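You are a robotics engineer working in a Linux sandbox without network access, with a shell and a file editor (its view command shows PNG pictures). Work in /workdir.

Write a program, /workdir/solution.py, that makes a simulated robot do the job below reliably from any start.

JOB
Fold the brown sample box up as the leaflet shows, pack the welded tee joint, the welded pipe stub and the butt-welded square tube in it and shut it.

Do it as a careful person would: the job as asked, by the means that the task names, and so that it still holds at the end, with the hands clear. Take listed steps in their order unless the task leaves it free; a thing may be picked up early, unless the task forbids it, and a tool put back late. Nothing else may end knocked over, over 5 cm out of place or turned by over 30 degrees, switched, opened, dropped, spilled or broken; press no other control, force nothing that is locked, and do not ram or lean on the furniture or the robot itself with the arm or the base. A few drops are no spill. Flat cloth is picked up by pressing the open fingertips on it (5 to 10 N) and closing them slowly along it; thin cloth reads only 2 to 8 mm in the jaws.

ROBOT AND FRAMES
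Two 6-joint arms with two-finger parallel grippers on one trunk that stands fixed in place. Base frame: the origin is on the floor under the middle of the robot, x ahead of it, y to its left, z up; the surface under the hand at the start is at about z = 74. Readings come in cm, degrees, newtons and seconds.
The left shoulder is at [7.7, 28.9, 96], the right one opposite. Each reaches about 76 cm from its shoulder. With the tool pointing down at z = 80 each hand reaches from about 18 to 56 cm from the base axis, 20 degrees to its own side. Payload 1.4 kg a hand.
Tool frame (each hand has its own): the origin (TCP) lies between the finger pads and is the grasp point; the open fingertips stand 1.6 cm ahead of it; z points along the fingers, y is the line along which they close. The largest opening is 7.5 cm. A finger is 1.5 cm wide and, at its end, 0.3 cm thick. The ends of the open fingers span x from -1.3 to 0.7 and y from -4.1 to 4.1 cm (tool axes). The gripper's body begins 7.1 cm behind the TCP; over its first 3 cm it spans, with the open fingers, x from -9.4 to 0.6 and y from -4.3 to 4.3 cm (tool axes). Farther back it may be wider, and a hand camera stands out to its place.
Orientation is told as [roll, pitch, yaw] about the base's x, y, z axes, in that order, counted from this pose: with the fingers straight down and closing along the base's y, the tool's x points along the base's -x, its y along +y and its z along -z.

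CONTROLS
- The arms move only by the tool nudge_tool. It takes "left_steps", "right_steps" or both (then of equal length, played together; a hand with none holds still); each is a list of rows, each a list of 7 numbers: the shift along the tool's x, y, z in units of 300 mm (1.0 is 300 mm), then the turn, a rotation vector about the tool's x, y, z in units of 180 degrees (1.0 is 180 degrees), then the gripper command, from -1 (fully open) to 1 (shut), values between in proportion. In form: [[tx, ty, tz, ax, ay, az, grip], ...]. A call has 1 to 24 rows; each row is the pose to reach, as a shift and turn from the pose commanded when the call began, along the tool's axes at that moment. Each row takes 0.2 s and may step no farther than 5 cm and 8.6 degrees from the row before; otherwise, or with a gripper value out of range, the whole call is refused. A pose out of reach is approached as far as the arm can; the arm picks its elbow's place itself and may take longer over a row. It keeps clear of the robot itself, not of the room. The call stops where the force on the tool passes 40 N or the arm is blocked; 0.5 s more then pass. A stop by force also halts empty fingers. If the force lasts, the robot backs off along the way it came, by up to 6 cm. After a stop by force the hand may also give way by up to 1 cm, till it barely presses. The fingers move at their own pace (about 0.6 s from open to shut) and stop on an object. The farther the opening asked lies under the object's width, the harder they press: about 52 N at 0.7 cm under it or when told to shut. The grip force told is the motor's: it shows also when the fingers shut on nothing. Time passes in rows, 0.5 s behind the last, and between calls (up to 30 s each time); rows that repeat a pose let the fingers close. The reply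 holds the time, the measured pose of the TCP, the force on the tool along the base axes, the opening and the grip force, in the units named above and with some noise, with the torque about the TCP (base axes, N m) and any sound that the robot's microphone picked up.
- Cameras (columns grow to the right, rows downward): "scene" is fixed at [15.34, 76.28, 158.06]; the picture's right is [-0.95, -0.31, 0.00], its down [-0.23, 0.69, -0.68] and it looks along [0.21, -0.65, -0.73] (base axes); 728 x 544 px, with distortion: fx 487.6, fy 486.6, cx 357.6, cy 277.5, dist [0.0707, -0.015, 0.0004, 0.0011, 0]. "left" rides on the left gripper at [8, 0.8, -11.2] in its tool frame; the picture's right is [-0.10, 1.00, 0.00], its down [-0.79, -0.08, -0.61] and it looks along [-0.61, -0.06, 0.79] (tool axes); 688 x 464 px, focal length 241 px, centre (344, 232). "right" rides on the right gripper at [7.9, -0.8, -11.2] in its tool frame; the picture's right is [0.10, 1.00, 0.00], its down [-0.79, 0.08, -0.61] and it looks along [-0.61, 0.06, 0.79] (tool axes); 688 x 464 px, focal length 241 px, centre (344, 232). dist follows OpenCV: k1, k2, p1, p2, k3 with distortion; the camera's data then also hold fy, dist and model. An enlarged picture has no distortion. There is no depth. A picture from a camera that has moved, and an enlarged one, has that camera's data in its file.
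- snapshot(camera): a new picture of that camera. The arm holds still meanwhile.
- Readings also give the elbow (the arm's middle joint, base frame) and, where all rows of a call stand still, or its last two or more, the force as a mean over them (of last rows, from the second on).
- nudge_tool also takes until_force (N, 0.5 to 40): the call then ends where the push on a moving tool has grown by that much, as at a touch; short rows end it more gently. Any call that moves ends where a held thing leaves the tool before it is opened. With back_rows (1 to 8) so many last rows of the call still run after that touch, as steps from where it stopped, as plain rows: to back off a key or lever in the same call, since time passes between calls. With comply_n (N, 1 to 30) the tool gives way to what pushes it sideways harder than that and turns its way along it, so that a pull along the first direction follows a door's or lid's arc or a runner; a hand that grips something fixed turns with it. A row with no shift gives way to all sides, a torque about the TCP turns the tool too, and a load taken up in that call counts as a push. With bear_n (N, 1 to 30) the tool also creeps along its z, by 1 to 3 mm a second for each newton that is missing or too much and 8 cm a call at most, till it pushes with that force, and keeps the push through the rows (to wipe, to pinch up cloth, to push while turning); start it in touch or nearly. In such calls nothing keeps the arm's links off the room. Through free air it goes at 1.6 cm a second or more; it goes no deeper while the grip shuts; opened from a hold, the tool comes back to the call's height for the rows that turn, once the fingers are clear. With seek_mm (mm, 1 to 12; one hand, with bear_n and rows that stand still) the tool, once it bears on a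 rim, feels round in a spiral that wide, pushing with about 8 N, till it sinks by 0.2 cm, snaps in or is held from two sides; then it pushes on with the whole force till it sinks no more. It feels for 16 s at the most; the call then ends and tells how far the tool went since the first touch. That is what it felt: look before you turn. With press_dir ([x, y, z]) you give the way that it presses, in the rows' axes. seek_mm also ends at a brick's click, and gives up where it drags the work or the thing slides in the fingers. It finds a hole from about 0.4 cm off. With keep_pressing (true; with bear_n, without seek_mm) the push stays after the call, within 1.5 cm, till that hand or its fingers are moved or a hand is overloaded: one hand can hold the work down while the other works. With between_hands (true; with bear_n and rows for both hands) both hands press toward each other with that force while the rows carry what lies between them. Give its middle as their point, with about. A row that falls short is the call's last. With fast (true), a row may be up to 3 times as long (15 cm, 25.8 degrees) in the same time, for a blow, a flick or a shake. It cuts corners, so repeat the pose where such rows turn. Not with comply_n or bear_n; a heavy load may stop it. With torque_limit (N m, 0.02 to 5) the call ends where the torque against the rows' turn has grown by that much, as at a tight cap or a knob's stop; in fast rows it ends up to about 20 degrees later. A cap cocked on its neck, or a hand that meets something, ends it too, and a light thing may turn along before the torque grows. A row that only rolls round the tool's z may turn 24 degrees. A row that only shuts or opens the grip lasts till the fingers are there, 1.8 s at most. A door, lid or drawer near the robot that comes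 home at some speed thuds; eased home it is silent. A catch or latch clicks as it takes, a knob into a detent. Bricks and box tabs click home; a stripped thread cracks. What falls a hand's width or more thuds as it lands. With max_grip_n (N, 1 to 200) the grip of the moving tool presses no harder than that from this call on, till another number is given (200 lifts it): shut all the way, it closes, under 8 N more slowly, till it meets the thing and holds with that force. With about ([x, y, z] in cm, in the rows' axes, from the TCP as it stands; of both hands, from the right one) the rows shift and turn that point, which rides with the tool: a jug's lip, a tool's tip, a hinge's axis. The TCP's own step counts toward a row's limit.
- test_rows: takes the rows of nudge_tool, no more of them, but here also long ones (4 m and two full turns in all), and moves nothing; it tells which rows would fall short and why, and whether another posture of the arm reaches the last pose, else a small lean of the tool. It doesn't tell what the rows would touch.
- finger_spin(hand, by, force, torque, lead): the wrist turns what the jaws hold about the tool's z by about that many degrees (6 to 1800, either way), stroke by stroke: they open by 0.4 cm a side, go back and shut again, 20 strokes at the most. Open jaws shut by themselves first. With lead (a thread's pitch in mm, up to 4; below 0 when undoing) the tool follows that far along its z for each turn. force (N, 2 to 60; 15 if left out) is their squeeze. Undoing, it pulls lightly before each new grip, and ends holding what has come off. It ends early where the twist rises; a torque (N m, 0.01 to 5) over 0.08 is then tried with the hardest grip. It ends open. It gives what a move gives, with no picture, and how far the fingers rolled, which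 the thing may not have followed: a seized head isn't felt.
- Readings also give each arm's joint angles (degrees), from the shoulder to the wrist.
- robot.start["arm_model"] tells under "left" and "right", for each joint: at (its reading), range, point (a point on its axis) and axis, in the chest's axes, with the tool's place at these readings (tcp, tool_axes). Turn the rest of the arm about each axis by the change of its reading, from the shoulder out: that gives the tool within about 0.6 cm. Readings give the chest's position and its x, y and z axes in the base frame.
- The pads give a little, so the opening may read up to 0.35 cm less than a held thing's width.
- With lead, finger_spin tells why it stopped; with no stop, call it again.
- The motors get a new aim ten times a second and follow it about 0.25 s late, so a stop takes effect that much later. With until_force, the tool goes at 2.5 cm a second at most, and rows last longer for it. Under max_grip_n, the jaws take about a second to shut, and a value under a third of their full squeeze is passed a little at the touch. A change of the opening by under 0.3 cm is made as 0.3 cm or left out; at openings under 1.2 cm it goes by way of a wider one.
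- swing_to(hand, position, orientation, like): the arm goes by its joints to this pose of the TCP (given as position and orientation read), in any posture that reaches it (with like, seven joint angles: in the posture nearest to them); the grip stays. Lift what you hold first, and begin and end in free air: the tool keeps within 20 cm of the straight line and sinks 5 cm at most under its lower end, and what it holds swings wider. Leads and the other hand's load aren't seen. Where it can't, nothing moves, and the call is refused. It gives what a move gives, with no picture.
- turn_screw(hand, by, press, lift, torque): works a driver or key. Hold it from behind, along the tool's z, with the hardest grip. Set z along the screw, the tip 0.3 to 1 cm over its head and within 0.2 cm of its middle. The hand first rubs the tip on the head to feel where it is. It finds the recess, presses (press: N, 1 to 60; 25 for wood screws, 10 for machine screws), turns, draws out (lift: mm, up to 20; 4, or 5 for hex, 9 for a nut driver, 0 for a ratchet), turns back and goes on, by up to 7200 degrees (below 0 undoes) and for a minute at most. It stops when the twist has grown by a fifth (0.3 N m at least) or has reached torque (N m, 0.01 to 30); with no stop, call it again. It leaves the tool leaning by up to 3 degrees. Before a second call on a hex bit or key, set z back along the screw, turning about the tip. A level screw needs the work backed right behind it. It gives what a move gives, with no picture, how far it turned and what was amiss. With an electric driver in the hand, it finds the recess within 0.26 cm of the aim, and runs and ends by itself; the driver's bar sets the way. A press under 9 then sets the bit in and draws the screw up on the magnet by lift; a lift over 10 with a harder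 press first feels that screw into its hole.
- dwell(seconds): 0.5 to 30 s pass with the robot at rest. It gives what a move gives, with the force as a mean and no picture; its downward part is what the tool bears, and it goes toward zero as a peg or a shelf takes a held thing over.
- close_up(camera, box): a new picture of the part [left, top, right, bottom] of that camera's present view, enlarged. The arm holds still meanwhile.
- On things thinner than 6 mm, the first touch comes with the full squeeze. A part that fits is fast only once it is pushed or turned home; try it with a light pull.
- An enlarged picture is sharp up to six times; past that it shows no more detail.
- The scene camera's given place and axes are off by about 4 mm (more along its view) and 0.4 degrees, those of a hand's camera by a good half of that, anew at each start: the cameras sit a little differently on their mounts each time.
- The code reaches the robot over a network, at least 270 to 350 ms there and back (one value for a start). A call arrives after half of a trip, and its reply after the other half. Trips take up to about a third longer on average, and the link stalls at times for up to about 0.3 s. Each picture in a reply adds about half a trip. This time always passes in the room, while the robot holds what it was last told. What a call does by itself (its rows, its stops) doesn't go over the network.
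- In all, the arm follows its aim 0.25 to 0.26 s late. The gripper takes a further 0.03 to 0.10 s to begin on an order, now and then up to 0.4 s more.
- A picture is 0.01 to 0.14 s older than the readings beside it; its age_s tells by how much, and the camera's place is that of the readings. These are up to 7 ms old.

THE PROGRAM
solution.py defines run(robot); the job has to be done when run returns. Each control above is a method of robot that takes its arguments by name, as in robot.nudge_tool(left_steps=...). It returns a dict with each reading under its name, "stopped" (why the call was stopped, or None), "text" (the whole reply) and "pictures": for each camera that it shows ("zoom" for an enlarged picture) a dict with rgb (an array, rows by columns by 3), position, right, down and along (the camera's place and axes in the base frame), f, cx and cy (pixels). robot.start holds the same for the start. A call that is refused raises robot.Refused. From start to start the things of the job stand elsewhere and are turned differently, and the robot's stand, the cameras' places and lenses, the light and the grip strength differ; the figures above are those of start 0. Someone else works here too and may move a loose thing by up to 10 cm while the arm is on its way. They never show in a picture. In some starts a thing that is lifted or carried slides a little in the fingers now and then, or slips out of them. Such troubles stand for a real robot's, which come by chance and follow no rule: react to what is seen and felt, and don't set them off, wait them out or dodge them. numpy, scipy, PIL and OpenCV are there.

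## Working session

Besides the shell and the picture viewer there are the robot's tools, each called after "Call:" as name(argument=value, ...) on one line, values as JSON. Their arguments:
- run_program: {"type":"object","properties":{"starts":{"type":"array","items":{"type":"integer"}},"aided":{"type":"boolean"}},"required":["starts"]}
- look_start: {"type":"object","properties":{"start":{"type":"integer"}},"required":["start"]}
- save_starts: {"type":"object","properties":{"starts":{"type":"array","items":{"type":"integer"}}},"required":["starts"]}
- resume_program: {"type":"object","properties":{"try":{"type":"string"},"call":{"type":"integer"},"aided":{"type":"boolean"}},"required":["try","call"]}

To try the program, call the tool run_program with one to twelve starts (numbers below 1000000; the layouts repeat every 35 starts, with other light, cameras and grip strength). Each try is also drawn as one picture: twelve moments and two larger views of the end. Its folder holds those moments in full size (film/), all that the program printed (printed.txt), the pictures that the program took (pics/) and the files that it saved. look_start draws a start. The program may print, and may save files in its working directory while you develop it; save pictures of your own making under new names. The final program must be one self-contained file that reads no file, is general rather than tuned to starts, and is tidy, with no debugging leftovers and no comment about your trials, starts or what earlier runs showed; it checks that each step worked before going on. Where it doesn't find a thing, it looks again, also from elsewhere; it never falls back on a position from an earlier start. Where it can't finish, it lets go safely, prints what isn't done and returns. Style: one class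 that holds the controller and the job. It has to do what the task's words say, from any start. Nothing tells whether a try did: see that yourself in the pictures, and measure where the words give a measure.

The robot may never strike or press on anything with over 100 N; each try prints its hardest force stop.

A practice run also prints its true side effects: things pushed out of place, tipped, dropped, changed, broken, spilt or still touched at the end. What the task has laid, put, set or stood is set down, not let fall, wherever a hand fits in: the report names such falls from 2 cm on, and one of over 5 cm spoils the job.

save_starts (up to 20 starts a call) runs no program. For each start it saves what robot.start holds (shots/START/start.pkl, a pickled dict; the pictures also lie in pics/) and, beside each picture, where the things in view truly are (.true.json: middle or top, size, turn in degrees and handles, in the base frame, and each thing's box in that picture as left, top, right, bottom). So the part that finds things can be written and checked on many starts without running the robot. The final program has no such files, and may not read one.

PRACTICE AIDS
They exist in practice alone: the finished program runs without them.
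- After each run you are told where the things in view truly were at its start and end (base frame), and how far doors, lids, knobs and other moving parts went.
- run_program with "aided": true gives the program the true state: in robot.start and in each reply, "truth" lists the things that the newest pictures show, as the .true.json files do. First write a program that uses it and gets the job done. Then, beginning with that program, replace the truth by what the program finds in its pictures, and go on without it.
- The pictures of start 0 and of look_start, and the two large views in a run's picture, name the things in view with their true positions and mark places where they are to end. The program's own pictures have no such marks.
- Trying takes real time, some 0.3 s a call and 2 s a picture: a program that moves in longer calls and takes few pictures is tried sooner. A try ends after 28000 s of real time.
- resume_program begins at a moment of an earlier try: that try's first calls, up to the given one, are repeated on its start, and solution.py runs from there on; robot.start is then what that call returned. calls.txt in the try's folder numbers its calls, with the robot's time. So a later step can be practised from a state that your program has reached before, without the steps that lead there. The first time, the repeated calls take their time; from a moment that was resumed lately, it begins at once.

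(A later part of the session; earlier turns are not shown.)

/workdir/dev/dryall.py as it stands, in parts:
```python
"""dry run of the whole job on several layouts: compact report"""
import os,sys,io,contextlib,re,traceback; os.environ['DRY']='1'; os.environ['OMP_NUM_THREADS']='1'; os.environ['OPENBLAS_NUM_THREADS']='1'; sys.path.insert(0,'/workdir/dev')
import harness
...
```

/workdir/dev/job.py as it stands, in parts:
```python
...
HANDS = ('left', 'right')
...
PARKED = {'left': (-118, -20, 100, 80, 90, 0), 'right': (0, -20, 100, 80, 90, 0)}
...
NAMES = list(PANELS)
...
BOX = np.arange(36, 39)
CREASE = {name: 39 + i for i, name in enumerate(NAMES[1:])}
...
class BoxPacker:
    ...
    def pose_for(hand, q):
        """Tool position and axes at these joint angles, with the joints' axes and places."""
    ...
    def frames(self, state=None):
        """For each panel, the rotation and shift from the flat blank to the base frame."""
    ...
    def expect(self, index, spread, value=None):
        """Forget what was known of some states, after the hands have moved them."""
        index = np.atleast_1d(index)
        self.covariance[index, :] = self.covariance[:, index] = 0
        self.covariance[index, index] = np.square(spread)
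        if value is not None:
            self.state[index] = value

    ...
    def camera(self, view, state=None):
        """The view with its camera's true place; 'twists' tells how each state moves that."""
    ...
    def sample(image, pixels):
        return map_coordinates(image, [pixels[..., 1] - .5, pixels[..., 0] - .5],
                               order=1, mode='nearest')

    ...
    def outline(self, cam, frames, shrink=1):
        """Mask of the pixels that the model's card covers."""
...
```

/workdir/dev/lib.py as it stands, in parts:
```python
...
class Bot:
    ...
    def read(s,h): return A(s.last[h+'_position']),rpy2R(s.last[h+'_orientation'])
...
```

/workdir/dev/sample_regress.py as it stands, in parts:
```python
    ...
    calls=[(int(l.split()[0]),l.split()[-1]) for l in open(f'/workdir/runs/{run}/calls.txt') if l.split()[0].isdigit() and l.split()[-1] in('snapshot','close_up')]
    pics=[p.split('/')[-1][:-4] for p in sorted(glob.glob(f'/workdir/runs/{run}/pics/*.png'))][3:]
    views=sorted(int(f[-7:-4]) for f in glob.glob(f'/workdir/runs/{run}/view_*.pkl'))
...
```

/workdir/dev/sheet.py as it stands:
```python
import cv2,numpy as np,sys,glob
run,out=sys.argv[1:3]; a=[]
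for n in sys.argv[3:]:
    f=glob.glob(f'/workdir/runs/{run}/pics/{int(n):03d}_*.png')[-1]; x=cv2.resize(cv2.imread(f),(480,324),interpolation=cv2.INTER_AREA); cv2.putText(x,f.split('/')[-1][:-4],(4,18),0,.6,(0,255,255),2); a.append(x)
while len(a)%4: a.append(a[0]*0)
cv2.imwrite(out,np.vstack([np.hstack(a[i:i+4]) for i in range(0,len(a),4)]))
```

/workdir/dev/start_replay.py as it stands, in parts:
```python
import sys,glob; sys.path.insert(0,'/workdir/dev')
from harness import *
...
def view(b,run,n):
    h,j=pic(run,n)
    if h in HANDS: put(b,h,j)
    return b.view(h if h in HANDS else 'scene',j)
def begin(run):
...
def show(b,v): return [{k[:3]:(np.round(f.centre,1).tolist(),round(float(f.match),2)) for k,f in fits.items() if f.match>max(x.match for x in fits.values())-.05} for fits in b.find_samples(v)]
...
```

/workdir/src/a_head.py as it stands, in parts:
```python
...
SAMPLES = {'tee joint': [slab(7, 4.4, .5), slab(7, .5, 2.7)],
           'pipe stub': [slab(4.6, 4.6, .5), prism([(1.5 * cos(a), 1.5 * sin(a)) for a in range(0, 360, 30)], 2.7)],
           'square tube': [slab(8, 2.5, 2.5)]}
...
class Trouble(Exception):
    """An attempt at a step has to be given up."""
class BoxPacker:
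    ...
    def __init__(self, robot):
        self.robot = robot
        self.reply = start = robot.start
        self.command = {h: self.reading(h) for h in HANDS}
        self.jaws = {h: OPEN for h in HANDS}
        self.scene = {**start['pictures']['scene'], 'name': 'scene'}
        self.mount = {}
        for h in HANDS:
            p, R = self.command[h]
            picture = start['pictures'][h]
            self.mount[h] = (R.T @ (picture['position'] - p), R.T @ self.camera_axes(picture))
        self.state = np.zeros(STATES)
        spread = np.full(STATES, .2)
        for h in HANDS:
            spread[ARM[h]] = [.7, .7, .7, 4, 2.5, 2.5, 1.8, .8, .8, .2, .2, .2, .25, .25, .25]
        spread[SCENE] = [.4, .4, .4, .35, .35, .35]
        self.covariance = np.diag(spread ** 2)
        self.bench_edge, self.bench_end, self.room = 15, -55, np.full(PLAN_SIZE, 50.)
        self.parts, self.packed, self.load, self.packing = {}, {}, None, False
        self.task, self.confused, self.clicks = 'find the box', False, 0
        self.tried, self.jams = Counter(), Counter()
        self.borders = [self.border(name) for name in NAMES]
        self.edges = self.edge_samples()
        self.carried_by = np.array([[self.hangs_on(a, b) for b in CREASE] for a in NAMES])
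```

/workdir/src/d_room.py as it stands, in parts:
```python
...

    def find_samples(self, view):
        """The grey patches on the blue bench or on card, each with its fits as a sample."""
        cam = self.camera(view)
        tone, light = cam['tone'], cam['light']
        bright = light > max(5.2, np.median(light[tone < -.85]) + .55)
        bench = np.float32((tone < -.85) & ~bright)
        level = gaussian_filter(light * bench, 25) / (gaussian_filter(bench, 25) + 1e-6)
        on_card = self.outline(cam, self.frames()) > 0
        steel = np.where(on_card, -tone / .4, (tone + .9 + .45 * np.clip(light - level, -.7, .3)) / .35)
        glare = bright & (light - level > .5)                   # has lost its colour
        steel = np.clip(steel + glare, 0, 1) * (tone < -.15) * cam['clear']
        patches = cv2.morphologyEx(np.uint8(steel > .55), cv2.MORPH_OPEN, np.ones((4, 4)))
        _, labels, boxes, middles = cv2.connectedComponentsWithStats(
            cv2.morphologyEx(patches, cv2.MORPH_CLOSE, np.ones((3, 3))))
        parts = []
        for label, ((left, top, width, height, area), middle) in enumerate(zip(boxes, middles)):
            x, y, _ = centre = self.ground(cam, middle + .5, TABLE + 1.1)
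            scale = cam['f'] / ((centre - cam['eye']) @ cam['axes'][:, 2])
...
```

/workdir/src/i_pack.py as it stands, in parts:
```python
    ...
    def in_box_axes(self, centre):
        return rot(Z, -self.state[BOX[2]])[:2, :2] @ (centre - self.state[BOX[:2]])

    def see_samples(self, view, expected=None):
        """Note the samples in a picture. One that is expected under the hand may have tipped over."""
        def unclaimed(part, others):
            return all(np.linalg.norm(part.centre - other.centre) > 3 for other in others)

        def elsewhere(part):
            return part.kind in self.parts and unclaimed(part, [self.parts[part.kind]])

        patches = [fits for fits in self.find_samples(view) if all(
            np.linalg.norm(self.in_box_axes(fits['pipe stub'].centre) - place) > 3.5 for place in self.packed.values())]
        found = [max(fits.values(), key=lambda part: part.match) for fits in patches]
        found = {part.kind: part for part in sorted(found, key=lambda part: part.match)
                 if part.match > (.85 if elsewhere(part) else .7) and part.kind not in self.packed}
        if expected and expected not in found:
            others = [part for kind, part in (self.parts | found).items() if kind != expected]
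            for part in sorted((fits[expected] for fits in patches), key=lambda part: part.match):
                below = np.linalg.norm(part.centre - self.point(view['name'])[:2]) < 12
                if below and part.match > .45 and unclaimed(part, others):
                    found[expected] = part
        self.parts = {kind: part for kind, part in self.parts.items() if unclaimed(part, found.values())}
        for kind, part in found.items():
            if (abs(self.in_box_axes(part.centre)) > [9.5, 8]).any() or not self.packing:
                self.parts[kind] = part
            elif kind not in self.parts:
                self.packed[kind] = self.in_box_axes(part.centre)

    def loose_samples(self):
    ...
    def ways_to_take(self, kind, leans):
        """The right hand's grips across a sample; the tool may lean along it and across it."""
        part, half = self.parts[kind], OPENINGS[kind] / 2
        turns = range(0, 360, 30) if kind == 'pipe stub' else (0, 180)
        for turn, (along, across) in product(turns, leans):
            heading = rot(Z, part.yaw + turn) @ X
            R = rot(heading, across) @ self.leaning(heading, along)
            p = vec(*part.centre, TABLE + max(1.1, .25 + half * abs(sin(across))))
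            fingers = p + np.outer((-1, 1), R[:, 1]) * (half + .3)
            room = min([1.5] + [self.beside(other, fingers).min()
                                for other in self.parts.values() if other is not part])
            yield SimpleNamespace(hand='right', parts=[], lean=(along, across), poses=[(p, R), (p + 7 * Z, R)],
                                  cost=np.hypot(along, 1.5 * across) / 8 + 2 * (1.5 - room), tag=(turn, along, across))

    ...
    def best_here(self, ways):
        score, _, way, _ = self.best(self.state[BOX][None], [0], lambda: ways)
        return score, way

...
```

View /tmp/a.png

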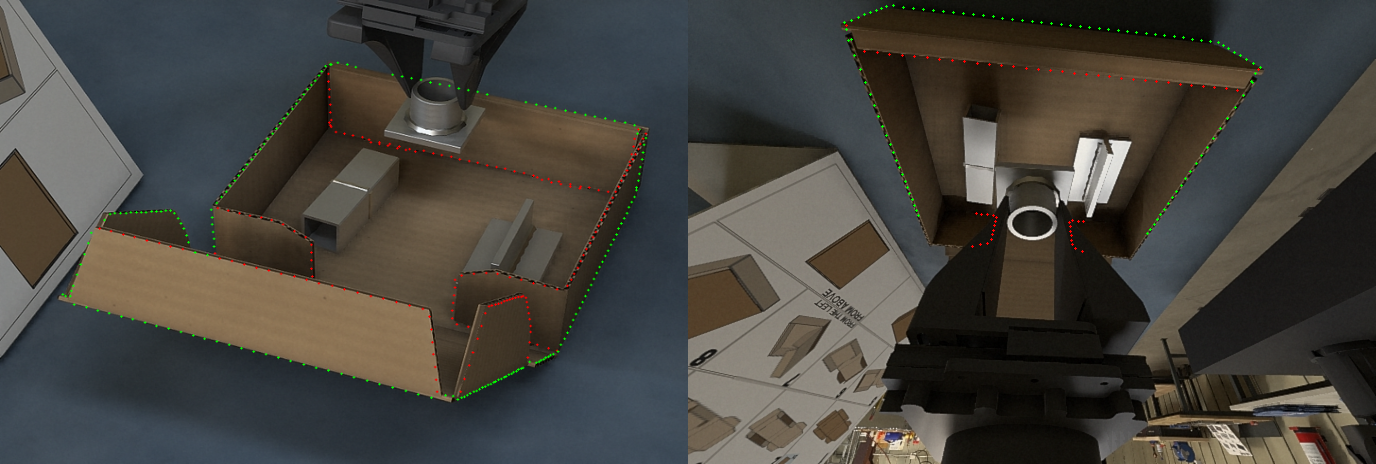

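```bash
cd /workdir; rm -rf src_old19; cp -r src src_old19; cp final.py solution.py; python3 -c "import solution"
```

```text
(no output)
```

Call:
run_program(starts=[124,125,127,130])

```text
start 124: the program ran to its end; ended at 1405 s after 555 calls; force stops 0; side effects: none; picture: runs/110_start124/film.png
truly, at the start (base frame, cm): brown sample box middle [41.9, 10.0, 74.1], turned -15.0 degrees; welded tee joint middle [45.1, -23.8, 75.3], turned 89.0 degrees; brown sample box inside top [41.9, 10.2, 74.3], turned -15.0 degrees; welded pipe stub middle [31.9, -15.8, 75.3], turned 160.0 degrees; butt-welded square tube middle [27.2, -26.2, 75.2], turned -94.0 degrees; brown sample box left front ear middle [26.6, 2.5, 74.1], turned to -0.0 degrees (shut 90.0, open 0.0); brown sample box left side middle [29.5, 13.4, 74.1], turned to 0.0 degrees (shut 90.0, open 0.0); brown sample box inner wall middle [37.4, -6.6, 74.1], turned to -0.0 degrees (shut 90.0, open 0.0); brown sample box front wall middle [38.9, -0.9, 74.1], turned to -0.0 degrees (shut 90.0, open 0.0); brown sample box wall top middle [38.2, -3.8, 74.1], turned to -0.0 degrees (shut 90.0, open 0.0); brown sample box left back ear middle [32.5, 24.2, 74.1], turned to 0.0 degrees (shut 90.0, open 0.0); brown sample box right front ear middle [51.3, -4.2, 74.1], turned to -0.0 degrees (shut 90.0, open 0.0); brown sample box back wall middle [44.8, 21.0, 74.1], turned to -0.0 degrees (shut 90.0, open 0.0); brown sample box right side middle [54.3, 6.7, 74.1], turned to 0.0 degrees (shut 90.0, open 0.0); brown sample box left lid wing middle [36.4, 34.8, 74.1], turned to 0.0 degrees (shut 90.0, open 0.0); brown sample box right back ear middle [57.2, 17.6, 74.1], turned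 to 0.0 degrees (shut 90.0, open 0.0)
truly, at the end (base frame, cm): brown sample box middle [37.5, 11.2, 74.1], turned -1.0 degrees; welded tee joint middle [50.7, -18.5, 75.3], turned 88.0 degrees; brown sample box inside top [37.5, 11.3, 74.3], turned -1.0 degrees; welded pipe stub middle [37.2, 11.1, 75.6], turned -62.0 degrees; butt-welded square tube middle [27.2, -26.2, 75.2], turned -94.0 degrees; brown sample box left lid wing middle [28.4, 30.0, 83.9], turned to 93.2 degrees (shut 90.0, open 0.0); brown sample box wall top middle [37.3, 2.8, 79.4], turned to 91.9 degrees (shut 90.0, open 0.0)
truly, parts that move: brown sample box left front ear turns from 90 (shut) to 0 (open) degrees: -0 at the start, -27.8 to 151.8 on the way, 89.6 at the end; brown sample box left side turns from 90 (shut) to 0 (open) degrees: 0 at the start, 0 to 147.6 on the way, 90 at the end; brown sample box inner wall turns from 90 (shut) to 0 (open) degrees: -0 at the start, -0.3 to 113.2 on the way, 87.3 at the end; brown sample box front wall turns from 90 (shut) to 0 (open) degrees: -0 at the start, -0.1 to 90.6 on the way, 89.5 at the end; brown sample box wall top turns from 90 (shut) to 0 (open) degrees: -0 at the start, -0.1 to 97.7 on the way, 91.9 at the end; brown sample box left back ear turns from 90 (shut) to 0 (open) degrees: 0 at the start, -27.8 to 152.5 on the way, 90.2 at the end; brown sample box right front ear turns from 90 (shut) to 0 (open) degrees: -0 at the start, -9.9 to 151.7 on the way, 89.6 at the end; brown sample box back wall turns from 90 (shut) to 0 (open) degrees: -0 at the start, -0.7 to 82.3 on the way, 36.1 at the end
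pack the samples: the tee joint is not where it was
pack the samples: the tee joint is not where it was
pack the samples: the tee joint is not where it was
pack the samples: the tee joint is not where it was
pack the samples: the tee joint is not where it was
pack the samples: the tee joint is not where it was
pack the samples: the tee joint is not where it was
pack the samples: the tee joint is not where it was
pack the samples: the tee joint is not where it was
pack the samples: the tee joint is not where it was
pack the samples: the tee joint is not where it was
pack the samples: the tee joint is not where it was
pack the samples: the tee joint is not where it was
pack the samples: the tee joint is not where it was
Not done, from this step on: pack the samples (no attempt worked)

start 125: the program ran to its end; ended at 1894 s after 853 calls; force stops 0; side effects: none; picture: runs/110_start125/film.png
truly, at the start (base frame, cm): brown sample box middle [47.0, 24.4, 74.1], turned -5.0 degrees; welded tee joint middle [40.0, -11.8, 75.3], turned 22.0 degrees; brown sample box inside top [47.0, 24.6, 74.3], turned -5.0 degrees; welded pipe stub middle [49.3, -4.5, 75.3], turned 110.0 degrees; butt-welded square tube middle [39.3, -0.1, 75.2], turned 4.0 degrees; brown sample box left side middle [34.3, 25.4, 74.1], turned to 0.0 degrees (shut 90.0, open 0.0); brown sample box left front ear middle [33.4, 14.2, 74.1], turned to -0.0 degrees (shut 90.0, open 0.0); brown sample box left back ear middle [35.2, 36.6, 74.1], turned to 0.0 degrees (shut 90.0, open 0.0); brown sample box front wall middle [46.1, 13.1, 74.1], turned to -0.0 degrees (shut 90.0, open 0.0); brown sample box back wall middle [47.9, 35.7, 74.1], turned to -0.0 degrees (shut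 90.0, open 0.0); brown sample box wall top middle [45.9, 10.1, 74.1], turned to -0.0 degrees (shut 90.0, open 0.0); brown sample box inner wall middle [45.7, 7.2, 74.1], turned to -0.0 degrees (shut 90.0, open 0.0); brown sample box right side middle [59.8, 23.4, 74.1], turned to 0.0 degrees (shut 90.0, open 0.0); brown sample box left lid wing middle [37.1, 47.7, 74.1], turned to 0.0 degrees (shut 90.0, open 0.0); brown sample box right front ear middle [58.9, 12.2, 74.1], turned to -0.0 degrees (shut 90.0, open 0.0); brown sample box lid middle [48.8, 46.4, 74.1], turned to 0.0 degrees (shut 90.0, open 0.0)
truly, at the end (base frame, cm): brown sample box middle [38.9, 12.8, 74.1], turned -15.0 degrees; brown sample box inside top [38.9, 12.9, 74.3], turned -15.0 degrees
truly, parts that move: brown sample box left side turns from 90 (shut) to 0 (open) degrees: 0 at the start, 0 to 144.1 on the way, 89.7 at the end; brown sample box left front ear turns from 90 (shut) to 0 (open) degrees: -0 at the start, -18.1 to 151.2 on the way, 89.6 at the end; brown sample box left back ear turns from 90 (shut) to 0 (open) degrees: 0 at the start, -18.3 to 156.5 on the way, 92.3 at the end; brown sample box front wall turns from 90 (shut) to 0 (open) degrees: -0 at the start, -0.1 to 90.5 on the way, 89.5 at the end; brown sample box back wall turns from 90 (shut) to 0 (open) degrees: -0 at the start, -0.6 to 90.5 on the way, 90.5 at the end; brown sample box wall top turns from 90 (shut) to 0 (open) degrees: -0 at the start, -0.1 to 97.4 on the way, 94.1 at the end; brown sample box inner wall turns from 90 (shut) to 0 (open) degrees: -0 at the start, -0.8 to 112.2 on the way, 85.1 at the end; brown sample box right side turns from 90 (shut) to 0 (open) degrees: 0 at the start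, 0 to 142.3 on the way, 89.7 at the end
move the samples aside: the square tube is not seen
move the samples aside: the pipe stub is not seen
move the samples aside: the pipe stub is not seen
move the samples aside: the pipe stub is not seen
move the samples aside: the pipe stub is not seen
move the samples aside: the square tube is not seen
pack the samples: the square tube is not seen
pack the samples: the pipe stub slipped from the fingers

start 127: the program ran to its end; ended at 1633 s after 615 calls; force stops 0; side effects: none; picture: runs/110_start127/film.png
truly, at the start (base frame, cm): brown sample box middle [48.7, 20.4, 74.1], turned 6.0 degrees; welded tee joint middle [35.9, -21.1, 75.3], turned -105.0 degrees; brown sample box inside top [48.6, 20.6, 74.3], turned 6.0 degrees; welded pipe stub middle [41.6, -9.5, 75.3], turned -83.0 degrees; butt-welded square tube middle [52.4, -11.7, 75.2], turned -49.0 degrees; brown sample box left side middle [35.9, 19.1, 74.1], turned to 0.0 degrees (shut 90.0, open 0.0); brown sample box left front ear middle [37.1, 7.9, 74.1], turned to -0.0 degrees (shut 90.0, open 0.0); brown sample box left back ear middle [34.7, 30.3, 74.1], turned to 0.0 degrees (shut 90.0, open 0.0); brown sample box inner wall middle [50.5, 3.3, 74.1], turned to -0.0 degrees (shut 90.0, open 0.0); brown sample box wall top middle [50.2, 6.2, 74.1], turned to -0.0 degrees (shut 90.0, open 0.0); brown sample box front wall middle [49.8, 9.2, 74.1], turned to -0.0 degrees (shut 90.0, open 0.0); brown sample box back wall middle [47.5, 31.7, 74.1], turned to -0.0 degrees (shut 90.0, open 0.0); brown sample box left lid wing middle [34.6, 41.5, 74.1], turned to 0.0 degrees (shut 90.0, open 0.0); brown sample box lid middle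 [46.3, 42.4, 74.1], turned to 0.0 degrees (shut 90.0, open 0.0); brown sample box right side middle [61.4, 21.8, 74.1], turned to 0.0 degrees (shut 90.0, open 0.0); brown sample box right front ear middle [62.6, 10.6, 74.1], turned to -0.0 degrees (shut 90.0, open 0.0)
truly, at the end (base frame, cm): brown sample box middle [37.8, 6.7, 74.1], turned -19.0 degrees; brown sample box wall top middle [35.0, -1.2, 79.4], turned to 93.8 degrees (shut 90.0, open 0.0); brown sample box front wall middle [34.9, -1.5, 76.8], turned to 89.5 degrees (shut 90.0, open 0.0); brown sample box lid flap middle [35.3, -0.4, 77.4], turned to 87.9 degrees (shut 90.0, open 0.0); brown sample box inner wall middle [35.1, -0.8, 76.8], turned to 85.4 degrees (shut 90.0, open 0.0)
truly, parts that move: brown sample box left side turns from 90 (shut) to 0 (open) degrees: 0 at the start, 0 to 141.8 on the way, 89.7 at the end; brown sample box left front ear turns from 90 (shut) to 0 (open) degrees: -0 at the start, -12 to 151.9 on the way, 89.6 at the end; brown sample box left back ear turns from 90 (shut) to 0 (open) degrees: 0 at the start, -12.2 to 156.2 on the way, 89.8 at the end; brown sample box inner wall turns from 90 (shut) to 0 (open) degrees: -0 at the start, -1 to 111.3 on the way, 85.4 at the end; brown sample box wall top turns from 90 (shut) to 0 (open) degrees: -0 at the start, -0 to 96.9 on the way, 93.8 at the end; brown sample box front wall turns from 90 (shut) to 0 (open) degrees: -0 at the start, -0.1 to 90.5 on the way, 89.5 at the end; brown sample box back wall turns from 90 (shut) to 0 (open) degrees: -0 at the start, -0.5 to 90.5 on the way, 87.6 at the end; brown sample box left lid wing turns from 90 (shut) to 0 (open) degrees: 0 at the start, 0 to 152.3 on the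 way, 90.8 at the end
move the samples aside: the square tube is not where it was

start 130: the program ran to its end; ended at 1411 s after 564 calls; force stops 1, the hardest at 40 N; side effects: none; picture: runs/110_start130/film.png
truly, at the start (base frame, cm): brown sample box middle [32.6, 17.4, 74.1], turned -2.0 degrees; welded tee joint middle [57.5, -19.2, 75.3], turned -103.0 degrees; brown sample box inside top [32.6, 17.6, 74.3], turned -2.0 degrees; welded pipe stub middle [35.9, -9.4, 75.3], turned 73.0 degrees; butt-welded square tube middle [48.1, -8.3, 75.2], turned -148.0 degrees; brown sample box back wall middle [33.0, 28.8, 74.1], turned to -0.0 degrees (shut 90.0, open 0.0); brown sample box right side middle [45.4, 17.0, 74.1], turned to 0.0 degrees (shut 90.0, open 0.0); brown sample box front wall middle [32.2, 6.1, 74.1], turned to -0.0 degrees (shut 90.0, open 0.0); brown sample box right back ear middle [45.8, 28.2, 74.1], turned to 0.0 degrees (shut 90.0, open 0.0); brown sample box left side middle [19.8, 17.9, 74.1], turned to -0.0 degrees (shut 90.0, open 0.0); brown sample box wall top middle [32.1, 3.1, 74.1], turned to -0.0 degrees (shut 90.0, open 0.0); brown sample box left back ear middle [20.2, 29.2, 74.1], turned to 0.0 degrees (shut 90.0, open 0.0); brown sample box right front ear middle [45.0, 5.7, 74.1], turned to -0.0 degrees (shut 90.0, open 0.0); brown sample box inner wall middle [32.0, 0.2, 74.1], turned to -0.0 degrees (shut 90.0, open 0.0); brown sample box lid middle [33.4, 39.6, 74.1], turned to 0.0 degrees (shut 90.0, open 0.0); brown sample box left front ear middle [19.4, 6.7, 74.1], turned to -0.0 degrees (shut 90.0, open 0.0)
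truly, at the end (base frame, cm): brown sample box middle [34.8, 9.0, 74.1], turned -21.0 degrees; brown sample box inside top [34.8, 9.2, 74.3], turned -21.0 degrees; brown sample box wall top middle [31.8, 1.2, 79.5], turned to 86.0 degrees (shut 90.0, open 0.0); brown sample box front wall middle [31.7, 0.9, 76.8], turned to 89.5 degrees (shut 90.0, open 0.0); brown sample box inner wall middle [31.9, 1.6, 76.9], turned to 93.2 degrees (shut 90.0, open 0.0); brown sample box lid flap middle [32.1, 2.0, 77.2], turned to 87.4 degrees (shut 90.0, open 0.0)
truly, parts that move: brown sample box back wall turns from 90 (shut) to 0 (open) degrees: -0 at the start, -0.8 to 90.5 on the way, 90.5 at the end; brown sample box right side turns from 90 (shut) to 0 (open) degrees: 0 at the start, 0 to 142.5 on the way, 89.6 at the end; brown sample box front wall turns from 90 (shut) to 0 (open) degrees: -0 at the start, -0.1 to 90.6 on the way, 89.5 at the end; brown sample box right back ear turns from 90 (shut) to 0 (open) degrees: 0 at the start, -13.7 to 156.7 on the way, 92.8 at the end; brown sample box left side turns from 90 (shut) to 0 (open) degrees: -0 at the start, -0 to 139.6 on the way, 89.6 at the end; brown sample box wall top turns from 90 (shut) to 0 (open) degrees: -0 at the start, -0 to 97.4 on the way, 86 at the end; brown sample box left back ear turns from 90 (shut) to 0 (open) degrees: 0 at the start, -7.6 to 156.2 on the way, 92.6 at the end; brown sample box right front ear turns from 90 (shut) to 0 (open) degrees: -0 at the start, -13.5 to 151.5 on the way, 89.6 at the end
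fold up the lid wings: the left lid wing was missed
```

```bash
cd /workdir
L=$(ls runs/110_start124/pics/*.png | xargs -n1 basename | sort -n | tail -62 | head -14); echo $L; python3 dev/sheet.py 110_start124 /tmp/a.png $(echo $L | tr ' ' '\n' | cut -d_ -f1 | sed 's/^0*//' | head -12)
python3 - <<'EOF'
import cv2,glob,numpy as np
a=[]
for r in ('108_start112','108_start119','110_start125','110_start127','110_start130'):
    f=sorted(glob.glob(f'runs/{r}/pics/*_zoom.png'),key=lambda p:int(p.split('/')[-1].split('_')[0]))[-1]; x=cv2.resize(cv2.imread(f),(384,270)); cv2.putText(x,r,(4,18),0,.6,(0,255,255),2); a.append(x)
cv2.imwrite('/tmp/a.png',np.vstack([cv2.imread('/tmp/a.png'),np.hstack(a)]))
EOF
```

```text
461_right.png 466_zoom.png 467_left.png 478_zoom.png 479_left.png 482_right.png 488_zoom.png 489_right.png 496_right.png 499_right.png 503_zoom.png 504_right.png 505_zoom.png 508_right.png
```

Call:
save_starts(starts=[124,125])

```text
shots/124: start.pkl, pics/000_scene.true.json, pics/000_right.true.json, pics/000_left.true.json
shots/125: start.pkl, pics/000_scene.true.json, pics/000_right.true.json, pics/000_left.true.json
```

View /tmp/a.png

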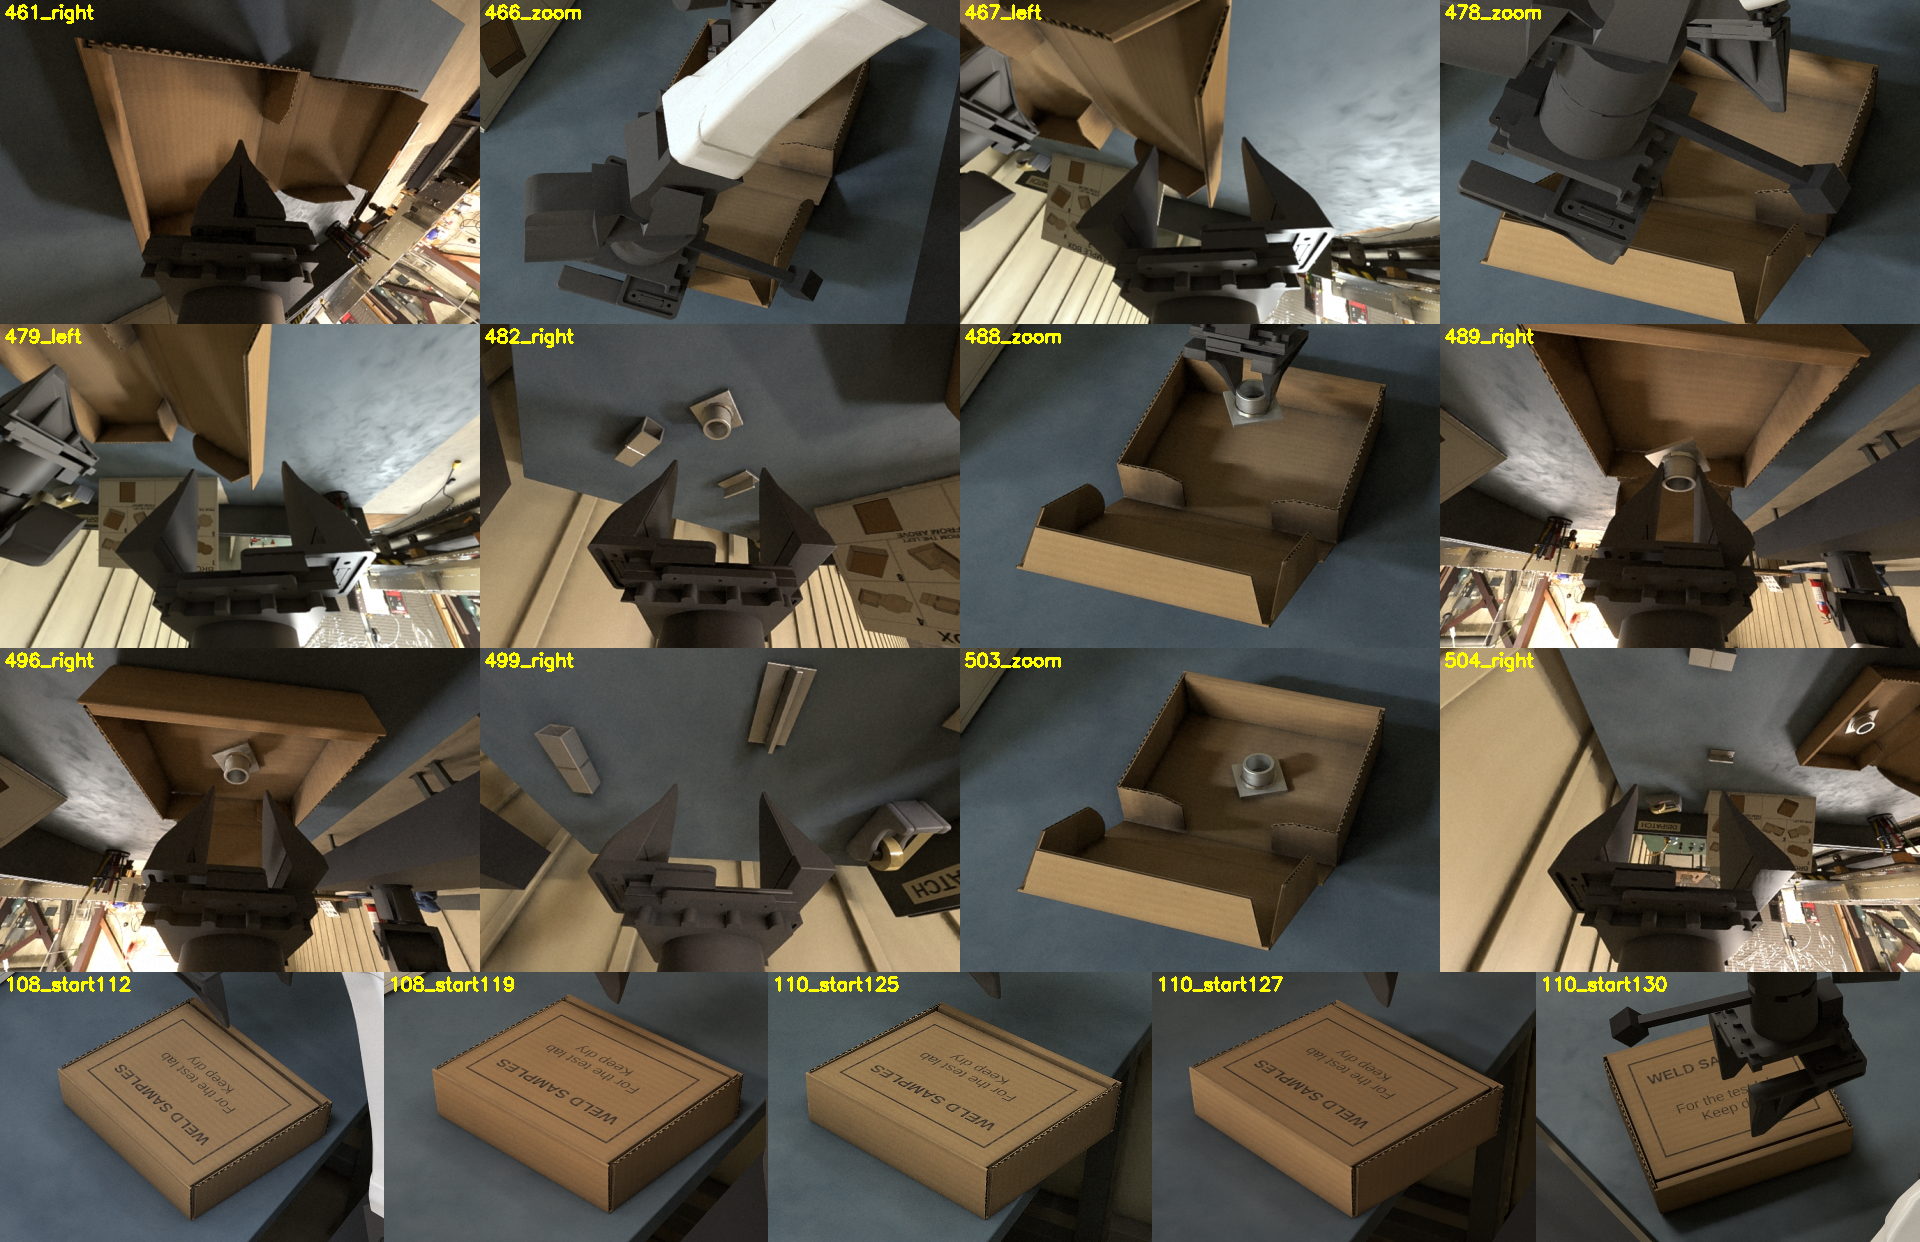

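```bash
cd /workdir; cat > /tmp/t.py <<'EOF'
import os; os.environ['OMP_NUM_THREADS']='1'; os.environ['OPENBLAS_NUM_THREADS']='1'
import sys; sys.path.insert(0,'/workdir/dev')
from start_replay import *
run=sys.argv[1]; b=begin(run); ims=[]
if '124' in run:
    for n in NAMES[1:]: b.expect([CREASE[n]],2,{'back wall':36,'lid':-2,'lid flap':72}.get(n,90))
    b.state[BOX]=37.5,11.2,-1
N=sorted(int(p.split('/')[-1].split('_')[0]) for p in glob.glob(f'/workdir/runs/{run}/pics/*.png'))
N=[n for n in N if n>=int(sys.argv[2])][:int(sys.argv[3])]
for n in N:
    for k in HANDS: b.poses_[k]=b.pose_for(k,PARKED[k])[:2]
    v=view(b,run,n); print(n,v['name'],show(b,v))
    cam=b.camera(v); tone,light=cam['tone'],cam['light']; bench=np.float32(tone<-.85)
    level=gaussian_filter(light*bench,25)/(gaussian_filter(bench,25)+1e-6); on_card=b.outline(cam,b.frames())>0
    steel=np.where(on_card,-tone/.4,(tone+.9+.45*np.clip(light-level,-.7,.3))/.35); steel=np.clip(steel,0,1)*(tone<-.15)*cam['clear']
    x=np.vstack([cv2.resize(i,(384,260),interpolation=cv2.INTER_AREA) for i in(v['rgb'][...,::-1].copy(),np.uint8(np.dstack([steel]*3)*255))]); cv2.putText(x,str(n),(4,18),0,.6,(0,255,255),2); ims.append(x)
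cv2.imwrite(sys.argv[4],np.hstack(ims))
EOF
(python3 /tmp/t.py 110_start124 505 5 /tmp/a.png > /tmp/o1.txt 2>&1 & python3 /tmp/t.py 110_start125 9 5 /tmp/b.png > /tmp/o2.txt 2>&1; wait); cut -c1-300 /tmp/o1.txt /tmp/o2.txt; python3 -c "
import cv2,numpy as np
cv2.imwrite('/tmp/a.png',np.vstack([cv2.imread('/tmp/a.png'),cv2.imread('/tmp/b.png')]))"
```

```text
found True
box [ 41.76  10.07 -14.96] edge 16 -54.0
505 scene [{'squ': ([27.1, -26.3], 0.94)}, {'tee': ([50.7, -18.5], 0.95)}, {'pip': ([37.3, 11.0], 0.79)}]
508 right []
512 scene [{'pip': ([37.2, 11.0], 0.78)}, {'tee': ([44.1, 30.4], 0.12), 'pip': ([42.9, 30.7], 0.12), 'squ': ([43.7, 31.2], 0.17)}]
513 right [{'pip': ([37.4, 11.5], 0.75)}, {'tee': ([50.5, -18.6], 0.89)}]
514 scene [{'squ': ([27.1, -26.3], 0.89)}, {'tee': ([50.7, -18.5], 0.95)}, {'pip': ([37.2, 11.0], 0.78)}]
found True
box [46.42 24.46 -4.83] edge 29 -40.0
9 scene [{'tee': ([39.2, -11.7], 0.95)}, {'pip': ([48.5, -4.3], 0.9)}, {'squ': ([38.6, 0.0], 0.95)}]
12 right [{'tee': ([39.2, -11.6], 0.97)}, {'squ': ([38.6, 0.1], 0.92)}, {'pip': ([48.4, -4.3], 0.94)}]
27 right [{'tee': ([38.9, -12.1], 0.91)}, {'squ': ([40.8, -27.2], 0.92)}, {'pip': ([48.0, -5.0], 0.48), 'squ': ([46.2, -5.1], 0.46)}]
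30 right [{'squ': ([41.1, -26.8], 0.96)}, {'tee': ([39.2, -11.6], 0.95)}, {'pip': ([48.4, -4.4], 0.83)}]
45 right [{'tee': ([46.8, -18.1], 0.94)}, {'pip': ([48.3, -4.7], 0.78)}]
```

View /tmp/a.png

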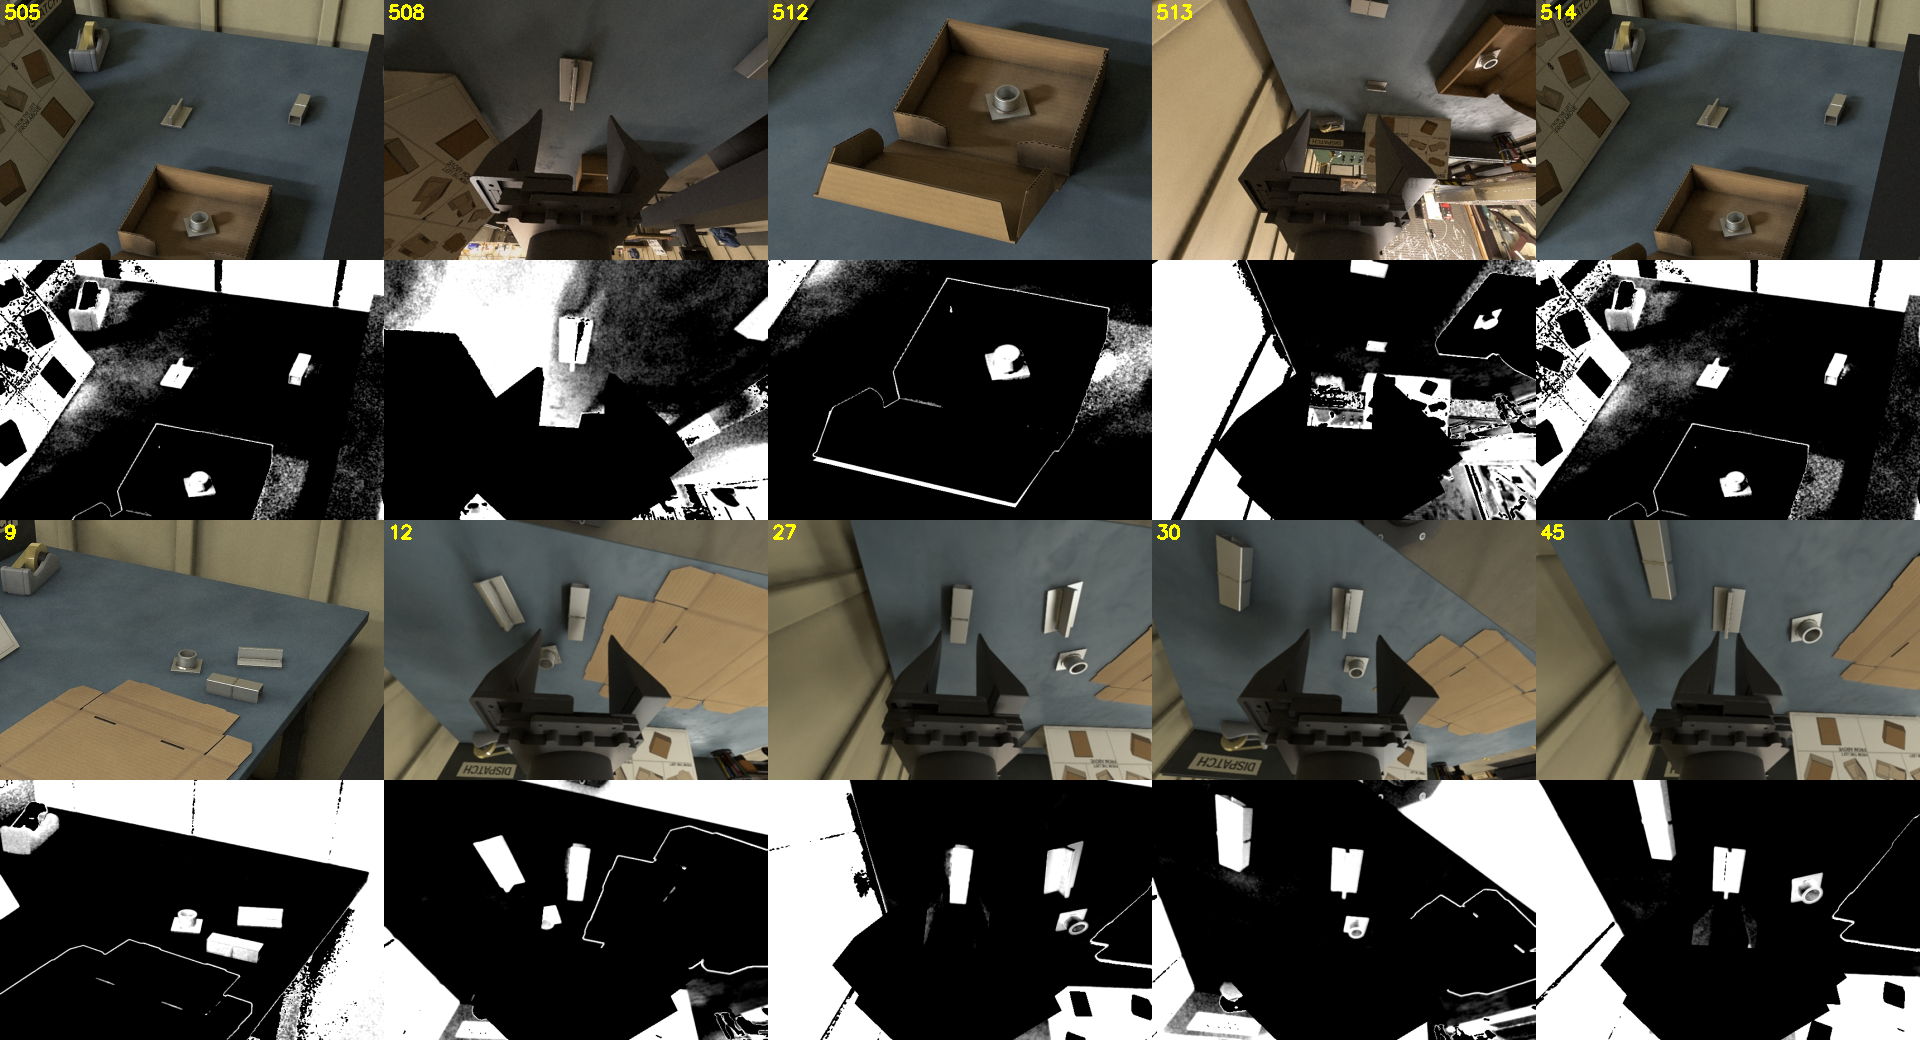

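```bash
cd /workdir; python3 - <<'EOF'
def sub(p,old,new):
    s=open(p).read(); assert old in s,(p,old); open(p,'w').write(s.replace(old,new))
sub('src/d_room.py','''    def find_samples(self, view):
        """The grey patches on the blue bench or on card, each with its fits as a sample."""
        cam = self.camera(view)
        tone, light = cam['tone'], cam['light']
''','''    def find_samples(self, view, tint=0.):
        """The grey patches on the blue bench or on card, each with its fits as a sample.

        `tint` is the warmth that the bench takes on from what it mirrors."""
        cam = self.camera(view)
        on_card = self.outline(cam, self.frames()) > 0
        tone, light = cam['tone'] - tint * ~on_card, cam['light']
''')
sub('src/d_room.py',"""1e-6)
        on_card = self.outline(cam, self.frames()) > 0
""","""1e-6)
""")
sub('src/i_pack.py',"""        patches = [fits for fits in self.find_samples(view) if all(
            np.linalg.norm(self.in_box_axes(fits['pipe stub'].centre) - place) > 3.5 for place in self.packed.values())]
""","""        def unpacked(tint):
            return [fits for fits in self.find_samples(view, tint)
                    if all(np.linalg.norm(self.in_box_axes(fits['pipe stub'].centre) - place) > 3.5
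                           for place in self.packed.values())]

        patches = unpacked(0)
""")
sub('src/i_pack.py',"""            others = [part for kind, part in (self.parts | found).items() if kind != expected]
""","""            others = [part for kind, part in (self.parts | found).items() if kind != expected]
            patches += [fits for tint in (-.12, .12, .24, .36) for fits in unpacked(tint) if fits[expected].match > .7]
""")
sub('src/i_pack.py',"""            yield SimpleNamespace(hand='right', parts=[], lean=(along, across), poses=[(p, R), (p + 7 * Z, R)],
                                  cost=np.hypot(along, 1.5 * across) / 8 + 2 * (1.5 - room), tag""","""            cost = np.hypot(along, 1.5 * across) / 8 + 2 * (1.5 - room) + 4 * (heading @ self.blind[kind] > .5)
            yield SimpleNamespace(hand='right', parts=[], lean=(along, across), poses=[(p, R), (p + 7 * Z, R)],
                                  cost=cost, tag""")
sub('src/i_pack.py',"""            if kind not in self.parts:
                raise Trouble(f'the {kind} is not where""","""            if kind not in self.parts:
                self.blind[kind] = R[:, 0]
                raise Trouble(f'the {kind} is not where""")
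sub('src/a_head.py',"""        self.tried, self.jams = Counter(), Counter()
""","""        self.tried, self.jams = Counter(), Counter()
        self.blind = dict.fromkeys(SAMPLES, Z)          # side from which the hand's camera failed to see each
""")
EOF
python3 dev/build.py; cat > /tmp/t.py <<'EOF'
import os; os.environ['OMP_NUM_THREADS']='1'; os.environ['OPENBLAS_NUM_THREADS']='1'
import sys; sys.path.insert(0,'/workdir/dev')
from start_replay import *
run=sys.argv[1]; b=begin(run)
N=sorted(int(p.split('/')[-1].split('_')[0]) for p in glob.glob(f'/workdir/runs/{run}/pics/*.png'))
if '124' in run:
    for n in NAMES[1:]: b.expect([CREASE[n]],2,{'back wall':36,'lid':-2,'lid flap':72}.get(n,90))
    b.state[BOX]=37.5,11.2,-1
    for n in [n for n in N if n>=508][::4][:3]:
        v=view(b,run,n); b.parts={}; b.see_samples(v,'tee joint'); print(n,{k:(p.centre.round(1).tolist(),round(p.yaw),round(float(p.match),2)) for k,p in b.parts.items()})
    print(b.best_here(b.ways_to_take('tee joint',[(0,0)]))[0]) if b.parts else 0
else:
    N=[n for n in N if n>45][:8]; print(*N,file=open('/tmp/n.txt','w'))
    for n in N:
        for k in HANDS: b.poses_[k]=b.pose_for(k,PARKED[k])[:2]
        print(n,show(b,view(b,run,n)))
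EOF
(python3 /tmp/t.py 110_start124 > /tmp/o1.txt 2>&1 & python3 /tmp/t.py 110_start125 > /tmp/o2.txt 2>&1; wait); cut -c1-260 /tmp/o1.txt /tmp/o2.txt; python3 dev/sheet.py 110_start125 /tmp/a.png $(cat /tmp/n.txt); python3 dev/strip.py
```

```text
found True
box [ 41.76  10.07 -14.96] edge 16 -54.0
508 {'tee joint': ([50.7, -18.3], 89, 0.93)}
516 {'tee joint': ([50.7, -18.2], 89, 0.93)}
524 {'tee joint': ([50.6, -18.2], 88, 0.94)}
9.0
found True
box [46.42 24.46 -4.83] edge 29 -40.0
48 [{'pip': ([48.3, -4.5], 0.94)}, {'squ': ([46.2, -17.3], 0.95)}]
63 [{'tee': ([41.2, -26.9], 0.73)}]
66 [{'tee': ([47.0, -17.8], 0.95)}]
68 [{'tee': ([47.0, -18.1], 0.93)}]
71 []
73 [{'tee': ([42.3, -27.2], 0.78)}, {'tee': ([46.9, -18.0], 0.92)}]
76 [{'tee': ([47.2, -17.7], 0.94)}]
78 [{'squ': ([31.5, 16.1], 0.21)}, {'squ': ([35.1, 44.2], 0.46)}]
lines 2037 over 120: []
```

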